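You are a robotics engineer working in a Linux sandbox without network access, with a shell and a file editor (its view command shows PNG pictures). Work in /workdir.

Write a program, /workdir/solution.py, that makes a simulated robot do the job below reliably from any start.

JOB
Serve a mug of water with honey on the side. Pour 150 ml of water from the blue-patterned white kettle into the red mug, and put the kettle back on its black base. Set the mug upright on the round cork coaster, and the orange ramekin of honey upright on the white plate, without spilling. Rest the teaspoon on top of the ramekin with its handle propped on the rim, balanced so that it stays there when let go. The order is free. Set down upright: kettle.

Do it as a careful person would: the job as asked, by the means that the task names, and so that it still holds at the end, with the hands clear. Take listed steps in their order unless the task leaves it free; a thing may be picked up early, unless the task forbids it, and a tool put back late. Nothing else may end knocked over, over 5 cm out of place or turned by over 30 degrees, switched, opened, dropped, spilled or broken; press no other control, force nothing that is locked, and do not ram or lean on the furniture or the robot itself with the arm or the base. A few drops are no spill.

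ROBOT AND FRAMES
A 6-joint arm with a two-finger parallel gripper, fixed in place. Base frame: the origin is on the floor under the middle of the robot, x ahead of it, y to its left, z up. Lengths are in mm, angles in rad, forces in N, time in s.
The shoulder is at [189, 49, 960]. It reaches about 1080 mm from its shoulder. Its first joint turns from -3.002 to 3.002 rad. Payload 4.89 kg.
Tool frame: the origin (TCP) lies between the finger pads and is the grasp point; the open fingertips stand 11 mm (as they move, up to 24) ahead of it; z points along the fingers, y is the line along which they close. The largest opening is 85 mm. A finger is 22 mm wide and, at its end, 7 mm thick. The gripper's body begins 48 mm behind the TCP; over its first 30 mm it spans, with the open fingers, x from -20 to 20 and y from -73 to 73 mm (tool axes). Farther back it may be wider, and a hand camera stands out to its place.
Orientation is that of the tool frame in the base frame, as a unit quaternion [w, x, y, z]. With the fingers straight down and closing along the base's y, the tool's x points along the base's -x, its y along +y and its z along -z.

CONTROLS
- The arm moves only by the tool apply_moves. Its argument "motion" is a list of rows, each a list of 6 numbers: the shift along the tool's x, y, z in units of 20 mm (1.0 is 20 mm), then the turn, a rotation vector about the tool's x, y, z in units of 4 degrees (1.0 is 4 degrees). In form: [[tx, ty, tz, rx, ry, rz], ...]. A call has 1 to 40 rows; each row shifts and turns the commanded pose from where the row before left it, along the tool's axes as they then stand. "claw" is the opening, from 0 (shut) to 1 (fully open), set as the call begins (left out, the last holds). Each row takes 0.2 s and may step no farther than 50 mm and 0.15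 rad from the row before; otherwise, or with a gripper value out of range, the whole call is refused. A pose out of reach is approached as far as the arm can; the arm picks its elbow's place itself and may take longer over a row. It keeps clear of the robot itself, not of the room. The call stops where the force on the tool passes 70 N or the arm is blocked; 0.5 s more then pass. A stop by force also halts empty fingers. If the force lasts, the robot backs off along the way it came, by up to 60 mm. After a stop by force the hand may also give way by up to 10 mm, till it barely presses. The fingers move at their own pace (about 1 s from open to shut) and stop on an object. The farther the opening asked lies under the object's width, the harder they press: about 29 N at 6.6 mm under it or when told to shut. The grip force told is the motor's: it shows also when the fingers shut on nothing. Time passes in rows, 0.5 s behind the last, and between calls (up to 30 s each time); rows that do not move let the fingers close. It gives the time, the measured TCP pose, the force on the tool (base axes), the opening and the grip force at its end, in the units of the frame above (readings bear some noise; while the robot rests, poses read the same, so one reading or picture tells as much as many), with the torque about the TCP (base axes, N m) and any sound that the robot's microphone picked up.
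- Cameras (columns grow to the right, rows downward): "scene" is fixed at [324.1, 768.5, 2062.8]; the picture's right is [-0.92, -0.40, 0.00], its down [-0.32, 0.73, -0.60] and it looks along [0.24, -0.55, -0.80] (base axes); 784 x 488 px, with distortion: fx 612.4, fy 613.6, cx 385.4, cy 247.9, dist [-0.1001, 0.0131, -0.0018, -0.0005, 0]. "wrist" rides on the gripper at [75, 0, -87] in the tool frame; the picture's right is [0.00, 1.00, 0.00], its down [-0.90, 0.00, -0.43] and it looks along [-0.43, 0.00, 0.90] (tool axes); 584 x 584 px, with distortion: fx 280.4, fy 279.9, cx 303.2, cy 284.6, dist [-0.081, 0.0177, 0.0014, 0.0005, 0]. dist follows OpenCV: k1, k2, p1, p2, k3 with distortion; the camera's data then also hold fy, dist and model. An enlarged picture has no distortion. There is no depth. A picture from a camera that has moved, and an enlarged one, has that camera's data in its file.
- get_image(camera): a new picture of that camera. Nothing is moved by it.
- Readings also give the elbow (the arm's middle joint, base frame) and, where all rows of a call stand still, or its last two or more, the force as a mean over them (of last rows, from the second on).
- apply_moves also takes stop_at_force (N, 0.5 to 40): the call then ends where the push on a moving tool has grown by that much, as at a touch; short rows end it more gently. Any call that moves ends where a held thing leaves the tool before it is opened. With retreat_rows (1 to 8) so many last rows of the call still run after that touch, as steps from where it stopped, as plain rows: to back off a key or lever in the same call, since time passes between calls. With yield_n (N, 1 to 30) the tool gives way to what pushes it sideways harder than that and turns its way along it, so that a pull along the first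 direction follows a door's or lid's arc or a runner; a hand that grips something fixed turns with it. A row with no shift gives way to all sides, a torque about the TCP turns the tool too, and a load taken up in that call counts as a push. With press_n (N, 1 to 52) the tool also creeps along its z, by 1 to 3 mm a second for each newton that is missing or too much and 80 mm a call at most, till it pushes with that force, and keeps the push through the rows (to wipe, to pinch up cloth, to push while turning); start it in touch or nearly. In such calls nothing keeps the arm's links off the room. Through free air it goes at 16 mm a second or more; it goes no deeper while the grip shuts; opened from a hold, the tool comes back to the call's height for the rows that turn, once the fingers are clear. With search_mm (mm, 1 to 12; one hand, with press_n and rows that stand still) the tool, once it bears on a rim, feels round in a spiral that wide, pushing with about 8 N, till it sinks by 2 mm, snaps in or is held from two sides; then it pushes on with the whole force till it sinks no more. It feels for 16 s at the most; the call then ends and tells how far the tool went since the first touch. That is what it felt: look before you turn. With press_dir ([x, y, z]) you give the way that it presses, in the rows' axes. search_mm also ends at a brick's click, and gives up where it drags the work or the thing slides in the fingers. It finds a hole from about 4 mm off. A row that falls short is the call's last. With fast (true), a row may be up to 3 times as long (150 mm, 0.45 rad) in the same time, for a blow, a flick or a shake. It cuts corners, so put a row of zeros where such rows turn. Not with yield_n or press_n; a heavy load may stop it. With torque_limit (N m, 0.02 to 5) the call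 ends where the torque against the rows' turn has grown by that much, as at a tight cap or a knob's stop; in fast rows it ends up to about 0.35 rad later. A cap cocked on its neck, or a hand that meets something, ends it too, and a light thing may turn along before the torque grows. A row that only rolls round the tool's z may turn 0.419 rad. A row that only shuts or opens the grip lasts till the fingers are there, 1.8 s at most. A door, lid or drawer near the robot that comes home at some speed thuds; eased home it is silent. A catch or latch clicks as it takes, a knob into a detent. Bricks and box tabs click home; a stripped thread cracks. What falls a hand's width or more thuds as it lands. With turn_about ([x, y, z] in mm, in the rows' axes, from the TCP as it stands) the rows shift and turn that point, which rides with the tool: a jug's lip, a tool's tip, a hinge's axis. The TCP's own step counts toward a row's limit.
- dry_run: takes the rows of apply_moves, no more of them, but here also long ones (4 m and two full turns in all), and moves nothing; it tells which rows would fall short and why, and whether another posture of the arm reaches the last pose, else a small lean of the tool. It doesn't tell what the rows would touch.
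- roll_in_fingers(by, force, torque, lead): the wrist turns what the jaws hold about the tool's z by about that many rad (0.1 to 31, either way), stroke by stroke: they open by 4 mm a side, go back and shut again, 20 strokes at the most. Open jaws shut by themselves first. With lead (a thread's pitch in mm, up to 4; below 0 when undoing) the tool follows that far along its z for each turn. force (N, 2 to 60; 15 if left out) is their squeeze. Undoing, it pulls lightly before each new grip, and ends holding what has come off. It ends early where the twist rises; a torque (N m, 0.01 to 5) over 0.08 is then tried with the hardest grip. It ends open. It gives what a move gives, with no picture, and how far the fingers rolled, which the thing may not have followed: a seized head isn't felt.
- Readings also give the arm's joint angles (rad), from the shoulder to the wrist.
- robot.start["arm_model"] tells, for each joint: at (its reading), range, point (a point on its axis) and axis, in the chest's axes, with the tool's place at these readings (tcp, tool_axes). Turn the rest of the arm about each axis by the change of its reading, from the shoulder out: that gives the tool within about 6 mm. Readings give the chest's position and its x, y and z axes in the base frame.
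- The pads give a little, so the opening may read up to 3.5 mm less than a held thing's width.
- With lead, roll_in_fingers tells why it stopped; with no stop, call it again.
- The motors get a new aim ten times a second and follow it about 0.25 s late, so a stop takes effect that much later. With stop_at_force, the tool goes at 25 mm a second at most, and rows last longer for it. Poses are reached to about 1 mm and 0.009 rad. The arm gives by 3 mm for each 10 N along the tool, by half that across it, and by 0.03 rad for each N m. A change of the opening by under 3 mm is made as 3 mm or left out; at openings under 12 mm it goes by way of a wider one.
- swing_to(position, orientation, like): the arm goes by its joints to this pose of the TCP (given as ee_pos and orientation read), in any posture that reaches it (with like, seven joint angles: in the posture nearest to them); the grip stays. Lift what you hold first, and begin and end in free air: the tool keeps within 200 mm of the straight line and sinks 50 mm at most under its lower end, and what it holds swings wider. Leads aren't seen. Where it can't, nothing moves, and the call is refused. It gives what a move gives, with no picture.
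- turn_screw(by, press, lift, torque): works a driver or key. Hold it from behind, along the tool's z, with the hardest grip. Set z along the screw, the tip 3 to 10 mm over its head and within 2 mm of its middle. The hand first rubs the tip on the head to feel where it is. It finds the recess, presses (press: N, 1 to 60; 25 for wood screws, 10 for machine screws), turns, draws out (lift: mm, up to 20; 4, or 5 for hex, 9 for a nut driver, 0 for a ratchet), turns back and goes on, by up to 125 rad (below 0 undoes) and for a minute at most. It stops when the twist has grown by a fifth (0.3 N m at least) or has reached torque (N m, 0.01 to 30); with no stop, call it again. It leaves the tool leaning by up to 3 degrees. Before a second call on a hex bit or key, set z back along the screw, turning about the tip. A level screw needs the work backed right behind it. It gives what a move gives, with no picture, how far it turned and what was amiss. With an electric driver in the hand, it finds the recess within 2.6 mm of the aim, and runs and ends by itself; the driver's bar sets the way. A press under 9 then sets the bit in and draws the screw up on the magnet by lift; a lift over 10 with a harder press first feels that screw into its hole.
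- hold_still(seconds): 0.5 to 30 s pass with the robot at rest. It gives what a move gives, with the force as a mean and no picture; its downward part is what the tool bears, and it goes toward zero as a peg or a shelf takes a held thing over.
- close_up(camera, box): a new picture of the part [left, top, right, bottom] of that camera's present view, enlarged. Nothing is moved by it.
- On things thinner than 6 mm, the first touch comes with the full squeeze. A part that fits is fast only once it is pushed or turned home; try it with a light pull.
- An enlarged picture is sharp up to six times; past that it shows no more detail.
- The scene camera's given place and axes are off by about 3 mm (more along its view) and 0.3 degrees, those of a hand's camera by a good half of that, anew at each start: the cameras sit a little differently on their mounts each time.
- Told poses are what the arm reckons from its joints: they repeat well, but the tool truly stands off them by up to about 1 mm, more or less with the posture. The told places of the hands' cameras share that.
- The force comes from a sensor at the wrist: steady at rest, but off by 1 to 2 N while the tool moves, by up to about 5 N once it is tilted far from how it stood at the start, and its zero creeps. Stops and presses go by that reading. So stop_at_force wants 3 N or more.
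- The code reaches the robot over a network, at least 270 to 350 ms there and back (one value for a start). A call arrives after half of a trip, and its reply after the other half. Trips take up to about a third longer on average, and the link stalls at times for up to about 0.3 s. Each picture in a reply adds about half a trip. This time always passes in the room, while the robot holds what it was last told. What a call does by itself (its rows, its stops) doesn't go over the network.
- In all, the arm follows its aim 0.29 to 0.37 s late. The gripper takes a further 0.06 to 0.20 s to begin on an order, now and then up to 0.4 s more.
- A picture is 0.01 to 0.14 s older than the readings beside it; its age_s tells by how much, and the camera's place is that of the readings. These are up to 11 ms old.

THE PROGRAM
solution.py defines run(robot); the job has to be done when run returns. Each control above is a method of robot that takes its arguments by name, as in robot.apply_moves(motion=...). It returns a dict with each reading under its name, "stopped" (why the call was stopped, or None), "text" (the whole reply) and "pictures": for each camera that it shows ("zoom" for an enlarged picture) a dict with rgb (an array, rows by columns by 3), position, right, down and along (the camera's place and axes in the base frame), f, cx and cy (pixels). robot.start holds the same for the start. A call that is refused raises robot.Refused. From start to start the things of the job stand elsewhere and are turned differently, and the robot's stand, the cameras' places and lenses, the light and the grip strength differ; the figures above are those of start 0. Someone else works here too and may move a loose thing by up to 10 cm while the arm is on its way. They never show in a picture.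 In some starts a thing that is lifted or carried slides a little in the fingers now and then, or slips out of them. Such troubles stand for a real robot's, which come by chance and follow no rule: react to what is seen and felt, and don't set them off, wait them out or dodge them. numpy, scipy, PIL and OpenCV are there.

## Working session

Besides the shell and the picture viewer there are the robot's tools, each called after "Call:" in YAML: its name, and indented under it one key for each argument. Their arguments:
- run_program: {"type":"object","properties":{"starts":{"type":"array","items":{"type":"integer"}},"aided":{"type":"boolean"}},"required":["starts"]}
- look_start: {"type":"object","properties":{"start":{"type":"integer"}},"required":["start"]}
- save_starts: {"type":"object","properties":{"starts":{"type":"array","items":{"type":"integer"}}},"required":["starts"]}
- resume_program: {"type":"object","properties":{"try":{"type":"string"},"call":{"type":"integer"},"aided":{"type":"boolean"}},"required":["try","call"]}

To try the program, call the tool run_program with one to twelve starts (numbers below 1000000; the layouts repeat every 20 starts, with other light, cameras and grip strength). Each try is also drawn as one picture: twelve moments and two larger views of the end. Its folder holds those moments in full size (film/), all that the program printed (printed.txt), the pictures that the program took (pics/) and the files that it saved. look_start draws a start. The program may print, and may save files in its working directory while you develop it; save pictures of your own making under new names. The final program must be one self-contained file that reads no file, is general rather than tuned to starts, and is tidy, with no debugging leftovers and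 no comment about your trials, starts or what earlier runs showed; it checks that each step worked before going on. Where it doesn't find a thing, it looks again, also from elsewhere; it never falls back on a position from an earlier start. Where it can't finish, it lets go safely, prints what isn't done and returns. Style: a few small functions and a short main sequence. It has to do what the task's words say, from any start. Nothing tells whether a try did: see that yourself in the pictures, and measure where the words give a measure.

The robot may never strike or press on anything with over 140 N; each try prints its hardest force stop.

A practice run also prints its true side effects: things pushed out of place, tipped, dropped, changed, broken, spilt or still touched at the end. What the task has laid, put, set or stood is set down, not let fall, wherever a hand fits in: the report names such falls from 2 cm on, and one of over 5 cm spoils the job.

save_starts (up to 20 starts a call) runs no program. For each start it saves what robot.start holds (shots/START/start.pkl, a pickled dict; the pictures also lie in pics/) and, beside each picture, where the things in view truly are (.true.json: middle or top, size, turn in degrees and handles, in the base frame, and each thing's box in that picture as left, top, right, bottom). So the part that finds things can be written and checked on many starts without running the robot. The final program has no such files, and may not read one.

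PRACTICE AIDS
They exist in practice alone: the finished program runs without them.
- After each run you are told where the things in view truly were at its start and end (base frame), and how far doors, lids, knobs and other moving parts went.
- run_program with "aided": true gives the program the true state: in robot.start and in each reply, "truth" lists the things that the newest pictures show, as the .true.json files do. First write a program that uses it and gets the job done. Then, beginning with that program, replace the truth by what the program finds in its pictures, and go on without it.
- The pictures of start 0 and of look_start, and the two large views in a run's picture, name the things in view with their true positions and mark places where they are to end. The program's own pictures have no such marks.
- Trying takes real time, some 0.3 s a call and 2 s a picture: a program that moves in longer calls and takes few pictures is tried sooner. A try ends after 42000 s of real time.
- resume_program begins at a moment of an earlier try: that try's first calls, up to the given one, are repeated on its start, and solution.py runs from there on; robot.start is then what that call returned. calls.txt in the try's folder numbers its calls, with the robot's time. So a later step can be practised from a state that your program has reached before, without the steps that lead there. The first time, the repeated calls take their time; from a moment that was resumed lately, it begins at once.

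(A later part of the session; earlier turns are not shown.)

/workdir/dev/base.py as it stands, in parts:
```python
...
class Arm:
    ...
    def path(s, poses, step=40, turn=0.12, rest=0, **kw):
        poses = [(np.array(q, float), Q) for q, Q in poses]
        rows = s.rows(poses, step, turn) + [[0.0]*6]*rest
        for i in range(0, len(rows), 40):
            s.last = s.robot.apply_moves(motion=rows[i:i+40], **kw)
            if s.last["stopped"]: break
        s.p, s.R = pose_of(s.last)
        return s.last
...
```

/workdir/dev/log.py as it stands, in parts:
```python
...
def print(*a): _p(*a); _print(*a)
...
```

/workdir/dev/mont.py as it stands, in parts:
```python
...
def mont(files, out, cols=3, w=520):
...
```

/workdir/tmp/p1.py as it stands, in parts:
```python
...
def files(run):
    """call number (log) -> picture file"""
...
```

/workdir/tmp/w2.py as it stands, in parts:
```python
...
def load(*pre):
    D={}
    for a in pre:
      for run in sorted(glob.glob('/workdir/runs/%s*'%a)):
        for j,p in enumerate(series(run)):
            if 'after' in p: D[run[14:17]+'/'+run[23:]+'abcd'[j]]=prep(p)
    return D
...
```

View /workdir/tmp/a.png

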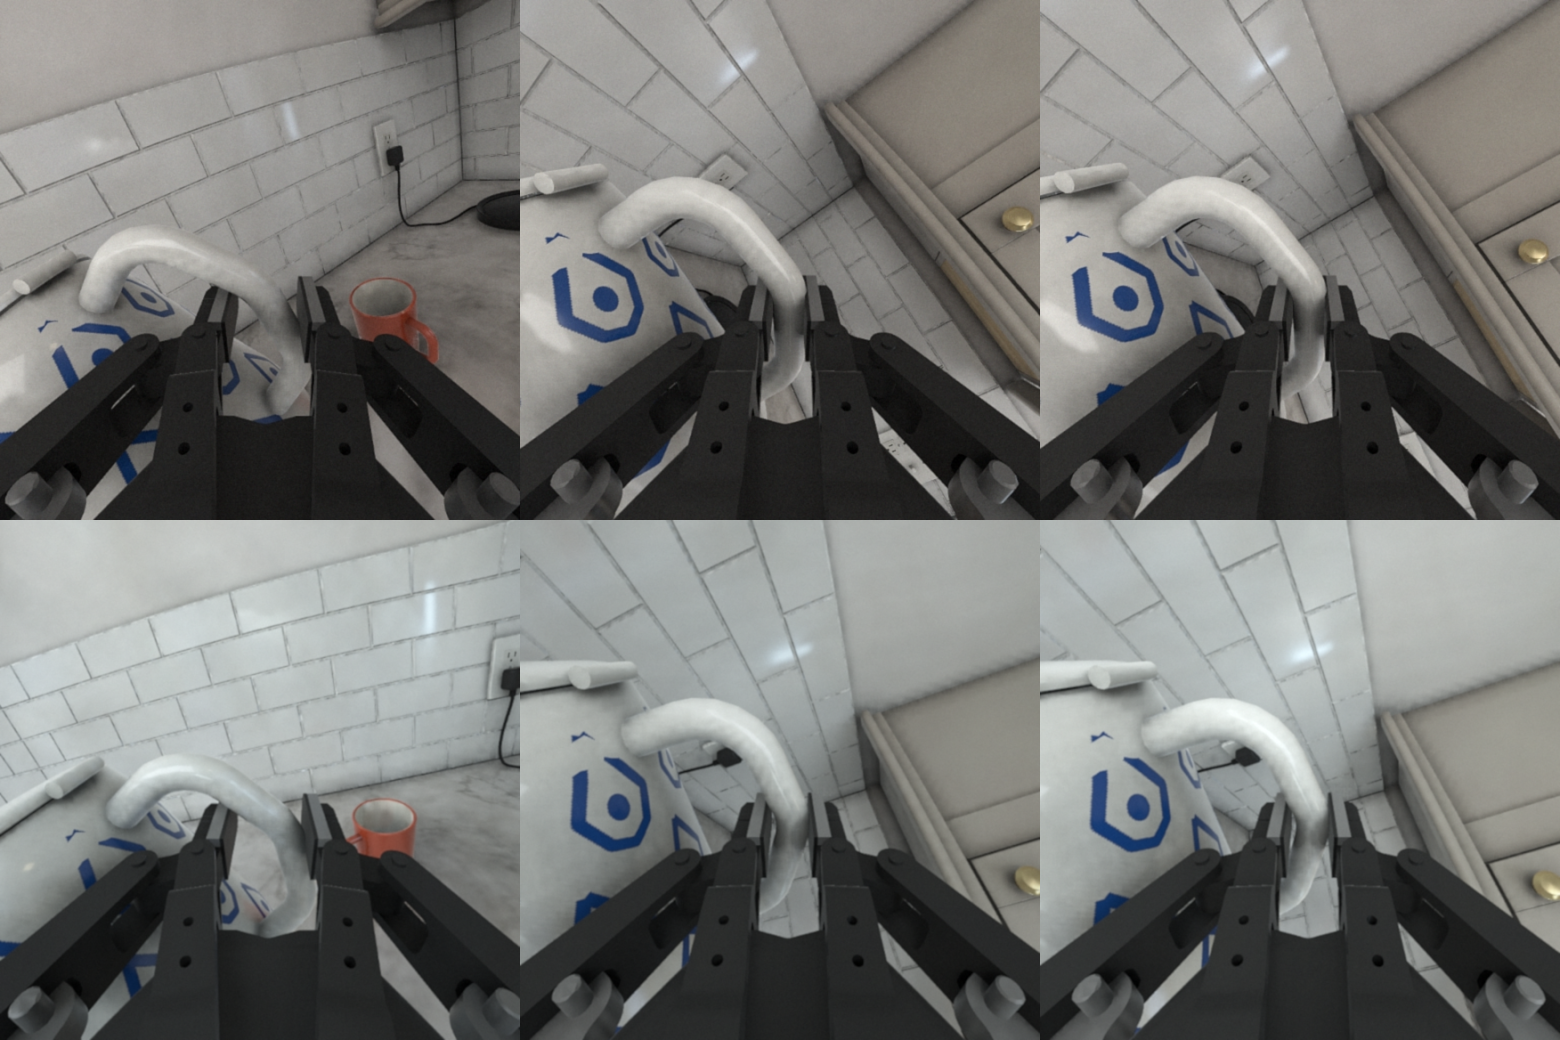

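```bash
cd /workdir && cat tmp/w1.py tmp/w2.py tmp/w5.py tmp/plot.py; python3 tmp/x1.py 017_start7 | head -70
```

```text
import pickle,numpy as np,glob,sys,re
from scipy.spatial.transform import Rotation
def series(run):
    """per pour: events (t_end_of_call, kind, roll, load, rows), tracked (t, pitch, phi), level before/after"""
    L=pickle.load(open(run+'/log.pkl','rb')); txt=open(run+'/log.txt').read().split('\n')
    pours=[];cur=None;level=0
    for l in txt:
        w=l.split()
        if len(w)<3 or not w[0].isdigit(): continue
        n=int(w[0])
        if w[2]=='WATER':
            level=float(w[3])
            if pours and 'after' not in pours[-1]: pours[-1]['after']=level
        if w[2:4]==['==','pour']: cur={'a':n,'before':level,'track':[],'weight':float(w[-1].strip(']'))}; pours.append(cur)
        if cur is not None:
            m=re.search(r'pitch (\S+) .* phi (\S+) psi (\S+) lean (\S+) gap (\S+)',l)
            if m and float(m[1])>56: cur['track'].append((n,*[float(x) for x in m.groups()]))
            if w[2:4]==['==','return_kettle']: cur['b']=n; cur=None
    for p in pours:
        ev=[];t=0
        for i,(name,kw,r) in enumerate(L['calls']):
            if name=='apply_moves' and p['a']<=i<=p['b']:
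                w,x,y,z=r['orientation']; R=Rotation.from_quat([x,y,z,w]).as_matrix(); M=np.array(kw['motion'])
                mv=int((np.abs(M).max(axis=1)>.02).sum())
                ev.append(dict(n=i+1,t=r['time'],dt=r['time']-t,roll=np.degrees(np.arctan2(R[2,0],-R[2,1])),load=-102*r['mean force'][2] if 'mean force' in r else None,rows=len(M),moving=mv,gap=r['finger_gap'],torque=r['ft_torque']))
            t=r.get('time',t)
        p['ev']=ev
    return pours
if __name__=='__main__':
  for run in sorted(glob.glob('/workdir/runs/%s*'%sys.argv[1])):
    for p in series(run):
        T={x[0]-1:x for x in p['track']}; n0=min(x[0] for x in p['track'] if x[1]>62)-1
        print(run[23:],'W',p['weight'],'level',p['before'],p.get('after')); o=''
        for e in p['ev']:
            if e['n']<n0: continue
            if e['moving'] or e['n'] in T: o+='\n   t%.1f roll %.1f'%(e['t'],e['roll'])+(' p %.1f phi %.1f'%T[e['n']][1:3] if e['n'] in T else '')+' gap %.1f:'%e['gap']; l0=e['load']; o+=' %s'%(l0 and round(l0))
            else: o+=' %.0f'%(e['load']-l0)
        print(o[1:])
from w1 import *
from scipy.optimize import least_squares
np.set_printoptions(suppress=True,precision=1,linewidth=200)
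def prep(p):
    T={x[0]-1:x for x in p['track']}; n0=min(x[0] for x in p['track'] if x[1]>61)-1
    ev=[e for e in p['ev'] if e['n']>=n0]
    phis=np.array([T[e['n']][2] for e in ev if e['n'] in T and e is not ev[-1]]); ns=[e['n'] for e in ev if e['n'] in T and e is not ev[-1]]
    sm=phis.copy()
    for i in range(len(phis)): sm[i]=np.mean([x for j,x in enumerate(phis) if abs(x-phis[i])<1.45 ])
    P=dict(zip(ns,sm)); knots=[];obs=[];ep=-1;phi=sm[0]
    for e in ev:
        t0=e['t']-.5-.2*e['rows']
        if e['moving'] or e['n'] in T:
            phi=P.get(e['n'],phi); th=e['roll']%360-phi
            if knots: knots.append((t0+.33,knots[-1][1]))
            knots.append((t0+.33+.2*max(e['moving'],1),th)); ep+=1
        if e['load'] is not None: obs.append((e['t']-.8,e['load'],ep))
    knots=np.array(knots); ts=np.arange(knots[0,0],knots[-1,0]+.5,.1)
    return dict(ts=ts,th=np.interp(ts,*knots.T),obs=np.array(obs),level=p['after']-p['before'],W=p['weight'])
def sim(d,th0,k,tau,pw,dead=0,curve=0):
    V=np.zeros(len(d['ts'])); v=0; x=np.maximum(d['th']-th0,0); eq=k*x*(1-curve*x)
    for i in range(len(V)):
        h=eq[i]-v
        if h>0: v+=min(h,.1*30/tau*(h/30)**pw)
        V[i]=v
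    return V
def res(d,V,sig=3.5,off=22):
    o=d['obs']; r=o[:,1]+np.interp(o[:,0],d['ts'],V); same=np.diff(o[:,2])==0
    m=np.array([r[o[:,2]==e].mean() for e in np.unique(o[:,2])])
    return np.r_[np.diff(r)[same]/sig,(m-m.mean())/off]
def load(*pre):
    D={}
    for a in pre:
      for run in sorted(glob.glob('/workdir/runs/%s*'%a)):
        for j,p in enumerate(series(run)):
            if 'after' in p: D[run[14:17]+'/'+run[23:]+'abcd'[j]]=prep(p)
    return D
if __name__=='__main__':
  D=load('017'); names=list(D)
  for pw in (1,1.5,2):
    def f(x,mode):
        return np.concatenate([np.r_[res(d,V:=sim(d,x[2+i],x[0]*(1+x[12+i]),x[1],pw)),(V[-1]-d['level'])/4,x[12+i]/mode] for i,d in enumerate(D.values())])
    for mode in (.001,.3):
        x0=np.r_[20,3,[d['th'].max()-d['level']/20-.7 for d in D.values()],np.zeros(10)]
        s=least_squares(f,x0,args=(mode,),diff_step=None,x_scale=np.r_[1,.3,np.full(10,.3),np.full(10,min(mode,.03))]); x=s.x
        print(pw,mode,'chi2 %.0f / %d'%(2*s.cost,len(s.fun)-20),'k %.1f tau %.2f'%tuple(x[:2]),'th0',x[2:12],'k',x[0]*(1+x[12:]) if mode>.1 else '')
  print(names,[int(d['W']) for d in D.values()])
import numpy as np,sys
from multiprocessing import Pool
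class World:
    def __init__(s,seed,P):
        s.P=P
        r=s.r=np.random.default_rng(seed); s.k=19.3*(1+P['wk']*r.normal()); s.th0=r.uniform(61,72); s.p=r.choice(P['wp']); s.tau={1.5:8.1,2:15.8}[s.p]*np.exp(P['wt']*r.normal())
        s.t=0;s.V=0;s.th=20;s.creep=0;s.off=0;s.q=[];s.steps=0;s.bias=0
    def go(s,dt):
        v=[]
        for _ in range(int(round(dt*10))):
            s.t+=.1
            while s.q and s.q[0][0]<=s.t: s.th=s.q.pop(0)[1]
            s.V+=.1*30/s.tau*(max(s.k*(s.th-s.th0)-s.V,0)/30)**s.p
            s.creep=s.creep*np.exp(-.1/6)+s.P['wc']*np.sqrt(1-np.exp(-.2/6))*s.r.normal(); v.append(s.creep+s.off-s.V)
        return np.mean(v)
    def move(s,d):
        s.go(.2); n=int(abs(d)/3)+1; th=s.th; s.steps+=1
        if d>0 and s.r.random()<s.P['ws']: d-=s.r.uniform(0,1.3)*d
        for i in range(2*n): s.q.append((s.t+.33+.1*i,th+d*(i+1)/2/n))
        s.go(.2*n+.5); s.off=22*s.r.normal(); t=s.t; s.go(.3); return t
    def weigh(s,rows=5):
        s.go(.2); v=s.go(.2*rows)+1.8*np.sqrt(5/rows)*s.r.normal(); s.go(.5); t=s.t; s.go(.3); return v,t-.5-.1*rows
    def track(s): s.go(1.2); return s.th+s.bias+s.P['wj']*s.r.normal()
class Gauge:
    def __init__(s,P):
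        s.P=P;r=s.r=np.random.default_rng(0); n=s.n=P['n']
        s.onset=r.uniform(55,85,n); s.k=19.3*(1+P['ks']*r.normal(size=n)); s.out=np.zeros(n); s.head=np.full(n,-1e3); s.t=0; s.zero=np.zeros(n); s.var=1e6
    def run_to(s,t):
        n=int((t-s.t)*5)+1
        for _ in range(n):
            q=(t-s.t)/n*.0225*np.maximum(s.head,0)**1.5; s.head-=q; s.out+=q
        s.t=t
    def tilted(s,t,tilt):
        s.run_to(t); s.onset+=s.P['walk']*s.r.normal(size=s.n); s.head=s.k*(tilt+s.P['jit']*s.r.normal(size=s.n)-s.onset)-s.out; s.var=1e6; s.zero=None
    def weighed(s,load,t):
        dt=t-s.t; s.run_to(t)
        if s.zero is None: s.zero=load+s.out; s.var=s.P['R']; return
        e=load+s.out-s.zero
        if s.P['kal']: s.var+=s.P['Q']*dt; S=s.var+s.P['R']; s.zero=s.zero+s.var/S*e; s.var*=s.P['R']/S
        else: S=s.P['S']; s.zero=load+s.out
        w=np.exp(-e*e/2/S)+1e-4; i=s.r.choice(s.n,s.n,p=w/w.sum())
        s.onset,s.k,s.out,s.head,s.zero=(a[i] for a in (s.onset,s.k,s.out,s.head,s.zero))
def pour(w,g,amount,P):
    goal=g.out.mean()+amount; tilt=w.track(); g.t=w.t; g.onset+=.6*g.r.normal(size=g.n); w.bias=.4*w.r.normal()
    for _ in range(80):
        H=min(P['a']*(goal-g.out.mean())+P['b'],P['H'] if g.onset.std()<1.5 else P['H0'])
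        step=min(np.quantile(g.onset+(g.out+H)/g.k,.05)-tilt,18 if tilt<35 else 9)
        if step>P['least'] and .0225*np.mean(np.maximum(g.head,0)**1.5)<P['ebb']:
            t=w.move(step); wet=tilt+step>np.quantile(g.onset+g.out/g.k,.01)
            if wet: first=w.weigh(P['rows1'])
            tilt=w.track(); g.tilted(t-.3,tilt)
            if not wet: continue
            g.weighed(*first)
        g.weighed(*w.weigh(P['rows']))
        q=.0225*np.mean(np.maximum(g.head,0)**1.5)
        if g.out.mean()+q*(1.9+.5*(1+.2*P['rows']))>goal: break
    t=w.move(-25); g.tilted(t-2.3+.4,0); w.go(1); w.th=20; w.q=[]
def trial(a):
    seed,P=a; w=World(seed,P); g=Gauge(P); pour(w,g,P['aim'],P); V,t,n=w.V,w.t,w.steps; g.run_to(w.t); E=g.out.mean(); sd=g.out.std(); m=w.r.uniform(10,40); pour(w,g,m,P)
    return V-P['aim'],t,n,w.V-V-m,w.t-t,V-E,sd
base=dict(ebb=4,H0=110,wk=.05,wp=[1.5,2],wt=.08,wc=4,ws=.2,wj=.45,n=4000,ks=.05,walk=.1,jit=.45,R=4,Q=3,S=16,kal=1,a=1,b=35,H=110,least=.8,rows=5,rows1=5,aim=140)
def ev(**k):
    P=dict(base,**k); R=np.array(pool.map(trial,[(s,P) for s in range(200)]))
    print(k,'first %.1f +- %.1f max %.0f t %.0f steps %.1f | top-up %.1f +- %.1f max %.0f t %.0f'%(R[:,0].mean(),R[:,0].std(),R[:,0].max(),R[:,1].mean(),R[:,2].mean(),R[:,3].mean(),R[:,3].std(),R[:,3].max(),R[:,4].mean()),'est err %.1f +- %.1f (own sd %.1f)'%(R[:,5].mean(),R[:,5].std(),R[:,6].mean()),flush=True)
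if __name__=='__main__':
    pool=Pool(2)
    for k in eval(sys.argv[1]): ev(**k)
import cv2,numpy as np
def panel(curves,xr,yr,title='',size=(760,260),grid=(10,50)):
    im=np.full((size[1],size[0],3),255,np.uint8)
    P=lambda x,y:(int((x-xr[0])/(xr[1]-xr[0])*size[0]),int((yr[1]-y)/(yr[1]-yr[0])*size[1]))
    for x in np.arange(np.ceil(xr[0]/grid[0])*grid[0],xr[1],grid[0]): cv2.line(im,P(x,yr[0]),P(x,yr[1]),(225,)*3); cv2.putText(im,'%g'%x,(P(x,0)[0]+2,size[1]-3),0,.35,(90,)*3)
    for y in np.arange(np.ceil(yr[0]/grid[1])*grid[1],yr[1],grid[1]): cv2.line(im,P(xr[0],y),P(xr[1],y),(225,)*3); cv2.putText(im,'%g'%y,(2,P(0,y)[1]-2),0,.35,(90,)*3)
    for x,y,c,style in curves:
        p=[P(a,b) for a,b in zip(x,y)]
        if '-' in style: cv2.polylines(im,[np.array(p)],False,c,1,cv2.LINE_AA)
        if 'o' in style:
            for q in p: cv2.circle(im,q,2,c,-1)
    cv2.putText(im,title,(60,14),0,.5,(0,0,0)); cv2.rectangle(im,(0,0),(size[0]-1,size[1]-1),(0,0,0)); return im
def sheet(ims,cols,out):
    ims=ims+[np.full_like(ims[0],255)]*(-len(ims)%cols)
    cv2.imwrite(out,np.vstack([np.hstack(ims[i:i+cols]) for i in range(0,len(ims),cols)]))
===== runs/017_start7 W 196.9
  81          pitch 55.3 phi 67.5 true 55
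  82  168.3 appl n 4 roll 131.8 z 1236 load   1856  gap 25.1 T [-0.08, -0.42, 0.12]
  83          pitch 61.2 phi 71.0 true 61
  84  171.5 appl n 4 roll 141.6 z 1238 load   1734  gap 22.1 T [-0.13, -0.27, 0.21]
  85          pitch 61.4 phi 80.8 true 61
  86  174.5 appl n 4 roll 151.6 z 1239 load   1877  gap 19.1 T [-0.15, -0.33, 0.09]
  87          pitch 60.0 phi 92.4 true 60
  88  177.9 appl n 4 roll 160.9 z 1241 load   1683  gap 18.8 T [0.02, -0.1, 0.04]
  89          pitch 66.5 phi 94.9 true 67
  90  180.8 appl n 3 roll 168.5 z 1246 load   1805  gap 18.8 T [0.3, -0.25, 0.09]
  91          pitch 74.2 phi 94.7 true 74
  92  184.4 appl n 6 roll 171.6 z 1251 load   1642 mean 1681.0 gap 18.8 T [0.36, -0.12, 0.08]
  93          pitch 76.4 phi 95.4 true 76
  94  187.6 appl n 5 roll 171.6 z 1251 load   1632 mean 1632.0 gap 18.8 T [0.37, -0.15, 0.12]
  95  189.7 appl n 5 roll 171.6 z 1251 load   1601 mean 1622.8 gap 18.8 T [0.36, -0.11, 0.11]
  96  191.7 appl n 5 roll 171.6 z 1251 load   1612 mean 1615.7 gap 18.8 T [0.37, -0.14, 0.12]
  97  193.7 appl n 5 roll 171.6 z 1251 load   1612 mean 1613.6 gap 18.8 T [0.36, -0.14, 0.11]
  98  195.9 appl n 6 roll 173.5 z 1253 load   1622 mean 1623.8 gap 18.8 T [0.4, -0.18, 0.19]
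  99          pitch 78.4 phi 95.4 true 78
 100  199.2 appl n 5 roll 173.5 z 1253 load   1591 mean 1603.4 gap 18.8 T [0.39, -0.17, 0.2]
 101  201.2 appl n 5 roll 173.5 z 1253 load   1591 mean 1599.4 gap 18.8 T [0.4, -0.17, 0.19]
 102  203.6 appl n 6 roll 174.7 z 1256 load   1652 mean 1636.1 gap 18.8 T [0.45, -0.26, 0.08]
 103          pitch 79.3 phi 95.6 true 79
 104  207.8 appl n 5 roll 174.7 z 1256 load   1591 mean 1631.0 gap 18.8 T [0.43, -0.21, 0.09]
 105  210.1 appl n 6 roll 176.1 z 1257 load   1561 mean 1563.7 gap 18.8 T [0.45, -0.15, 0.17]
 106          pitch 80.3 phi 95.9 true 80
 107  213.6 appl n 5 roll 176.1 z 1257 load   1571 mean 1558.6 gap 18.8 T [0.45, -0.18, 0.15]
 108  216.3 appl n 7 roll 151.5 z 1267 load   1571  gap 18.8 T [-0.17, -0.31, 0.13]
 109          pitch 57.0 phi 95.0 true 57
 110  220.0 appl n 7 roll 126.7 z 1236 load   1550  gap 22.8 T [-0.46, -0.28, 0.16]
 111          pitch 49.8 phi 76.7 true 50
 112  223.7 appl n 7 roll 101.9 z 1222 load   1652  gap 25.7 T [-0.75, -0.54, 0.13]
 113          pitch 36.6 phi 64.9 true 36
 114  227.2 appl n 7 roll 76.3 z 1194 load   1632  gap 31.4 T [-1.06, -0.6, 0.23]
 115          pitch 20.4 phi 55.6 true 20
 116  230.7 appl n 6 roll 53.9 z 1163 load   1550  gap 33.7 T [-1.29, -0.56, 0.1]
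 117          pitch 2.3 phi 51.6 true 3
 118  234.4 appl n 6 roll 66.9 z 1228 load   1571  gap 34.0 T [-1.12, -0.5, 0.04]
 119  236.6 appl n 6 roll 68.0 z 1230 load   1622 mean 1618.7 gap 34.0 T [-1.11, -0.55, 0.15]
 120  238.9 appl n 6 roll 68.0 z 1228 load   1571 mean 1569.8 gap 34.0 T [-1.13, -0.48, 0.18]
 121  241.1 appl n 6 roll 67.5 z 1231 load   1581 mean 1568.8 gap 34.0 T [-1.14, -0.52, 0.16]
 122  243.3 appl n 6 roll 67.9 z 1227 load   1591 mean 1606.5 gap 34.0 T [-1.12, -0.52, 0.11]
 123  245.7 appl n 6 roll 67.7 z 1232 load   1601 mean 1607.5 gap 34.0 T [-1.12, -0.55, 0.13]
 124  247.9 appl n 6 roll 67.7 z 1227 load   1601 mean 1606.5 gap 34.0 T [-1.11, -0.54, 0.13]
 125          pitch 17.1 phi 50.6 true 17
 126  251.0 appl n 5 roll 49.2 z 1208 load   1561  gap 34.6 T [-1.29, -0.6, 0.29]
 127          pitch 1.4 phi 47.8 true 1
```

```bash
cd /workdir && cat > tmp/x3.py <<'E'
import glob,json,cv2,numpy as np,re,sys
sys.path.insert(0,'dev'); sys.path.insert(0,'tmp'); from mont import mont; from p1 import files
ims=[]
for d in sorted(glob.glob('runs/%s_*'%sys.argv[1])):
    F=files(d); l=[l.split() for l in open(d+'/log.txt') if 'WATER' in l][-1]
    im=cv2.imread(F[int(l[0])]); im=cv2.resize(im,(400,400),interpolation=cv2.INTER_AREA); cv2.putText(im,d[9:]+' '+l[3],(3,16),0,.55,(0,255,255),2); ims.append(im)
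mont(ims,'tmp/a.png',4,400)
E
python3 tmp/x3.py 020
cat > tmp/x4.py <<'E'
import pickle,sys,re,glob,numpy as np
from scipy.spatial.transform import Rotation as R
# load before and after pouring, at like tilts
rows=[]
for d in sorted(glob.glob('runs/017_*')+glob.glob('runs/019_*')+glob.glob('runs/020_*')):
    L=pickle.load(open(d+'/log.pkl','rb')); lines=open(d+'/log.txt').read().split('\n')
    ev=[(int(l.split()[0]),l) for l in lines if l.strip() and l.split()[0].isdigit()]
    kl={n:float(m[1]) for n,l in ev if (m:=re.search(r' kettle \[.*?pitch ([-\d.]+)',l))}
    T=[n for n,l in ev if '== take_kettle' in l]; W=[(n,float(l.split()[3])) for n,l in ev if 'WATER' in l]
    for a in T:
        try: r=[n for n,l in ev if n>a and ('== right_kettle' in l or '== return_kettle' in l)][0]; e=[n for n,l in ev if n>r and '== set_down' in l][0]; p=[n for n,l in ev if n>a and ('== pour' in l or '== tilt_over' in l)][0]
        except IndexError: continue
        if not [w for n,w in W if n>e]: continue
        dw=[w for n,w in W if n>e][0]-[w for n,w in W if n<=a][-1]
        ld=lambda i0,i1:np.array([(-102*L['calls'][i][2]['force'][2],kl[i+2]) for i in range(i0,i1) if 'force' in L['calls'][i][2] and i+2 in kl and kl[i+2]<62])
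        A,B=ld(p-2,r),ld(r,e)
        if len(A)<3 or len(B)<3: continue
        X=np.r_[np.c_[np.ones(len(A)),np.zeros(len(A)),A[:,1]],np.c_[np.ones(len(B)),np.ones(len(B)),B[:,1]]]; y=np.r_[A[:,0],B[:,0]]
        c=np.linalg.lstsq(X,y,rcond=None)[0]
        print(d[5:],'level %.0f'%dw,'raw %.0f'%(A[:,0].mean()-B[:,0].mean()),'fit %.0f slope %.2f W0 %.0f sd %.0f'%(-c[1],c[2],c[0],(y-X@c).std()),len(A),len(B)); rows.append((dw,A[:,0].mean()-B[:,0].mean(),-c[1]))
r=np.array(rows)
for m in (r[:,0]<5,r[:,0]>100): print(m.sum(),r[m].mean(0),(r[m,1:]-r[m,:1]).std(0))
E
python3 tmp/x4.py
```

```text
017_start0 level 154 raw 151 fit 149 slope 0.09 W0 1534 sd 34 9 10
017_start14 level 149 raw 122 fit 146 slope -0.94 W0 1692 sd 31 8 12
017_start16 level 150 raw 128 fit 157 slope -1.39 W0 1487 sd 59 8 10
017_start18 level 163 raw 202 fit 187 slope 0.60 W0 1096 sd 55 9 10
017_start19 level 182 raw 23 fit 180 slope -5.54 W0 1841 sd 160 8 13
017_start2 level 144 raw 151 fit 155 slope -0.18 W0 1450 sd 26 9 9
017_start3 level 158 raw 190 fit 175 slope 0.48 W0 1526 sd 30 13 9
017_start5 level 151 raw 208 fit 165 slope 1.97 W0 1171 sd 26 8 10
017_start7 level 197 raw 203 fit 188 slope 0.59 W0 1758 sd 42 11 10
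019_start10 level 0 raw 149 fit 40 slope 3.62 W0 1654 sd 120 9 8
019_start10 level 0 raw 111 fit -5 slope 3.89 W0 1646 sd 114 9 7
019_start12 level 0 raw 3 fit 25 slope -0.59 W0 1440 sd 38 11 9
019_start12 level 0 raw 19 fit 47 slope -0.85 W0 1449 sd 31 11 9
019_start16 level 0 raw -30 fit 24 slope -1.90 W0 1506 sd 57 9 6
019_start16 level 0 raw -25 fit 37 slope -1.88 W0 1521 sd 65 10 8
019_start19 level 0 raw -200 fit -69 slope -4.57 W0 1774 sd 173 8 7
019_start19 level 0 raw -144 fit -11 slope -3.81 W0 1771 sd 151 10 11
019_start2 level 0 raw 2 fit 13 slope -0.40 W0 1473 sd 33 9 7
019_start2 level 0 raw 10 fit 32 slope -0.72 W0 1492 sd 32 9 9
019_start7 level 0 raw 27 fit 80 slope -1.72 W0 1818 sd 42 11 7
019_start7 level 0 raw 29 fit -43 slope 2.06 W0 1664 sd 40 10 10
020_start1 level 158 raw 177 fit 198 slope -0.88 W0 1401 sd 33 9 8
020_start10 level 156 raw 296 fit 168 slope 4.18 W0 1614 sd 113 10 9
020_start11 level 156 raw 123 fit 135 slope -0.43 W0 1434 sd 45 9 7
020_start120 level 171 raw 194 fit 188 slope 0.21 W0 1988 sd 50 9 9
020_start123 level 195 raw 167 fit 154 slope 0.43 W0 1554 sd 34 10 10
020_start13 level 194 raw 212 fit 195 slope 0.60 W0 1685 sd 46 11 7
020_start15 level 186 raw 202 fit 188 slope 0.40 W0 1418 sd 33 16 12
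020_start17 level 179 raw 260 fit 201 slope 2.35 W0 1362 sd 92 10 7
020_start4 level 186 raw 221 fit 214 slope 0.29 W0 941 sd 83 9 9
020_start6 level 173 raw 227 fit 189 slope 1.47 W0 1377 sd 56 10 9
020_start8 level 136 raw 309 fit 193 slope 4.05 W0 1537 sd 125 9 11
020_start8 level 18 raw 212 fit 75 slope 4.70 W0 1355 sd 134 8 12
020_start9 level 163 raw 99 fit 116 slope -0.55 W0 1761 sd 47 10 11
12 [ 0.         -4.13964105 14.35143293] [90.51537244 39.04893722]
21 [166.7047619  183.9384439  173.35224705] [66.73607259 23.48286328]
```

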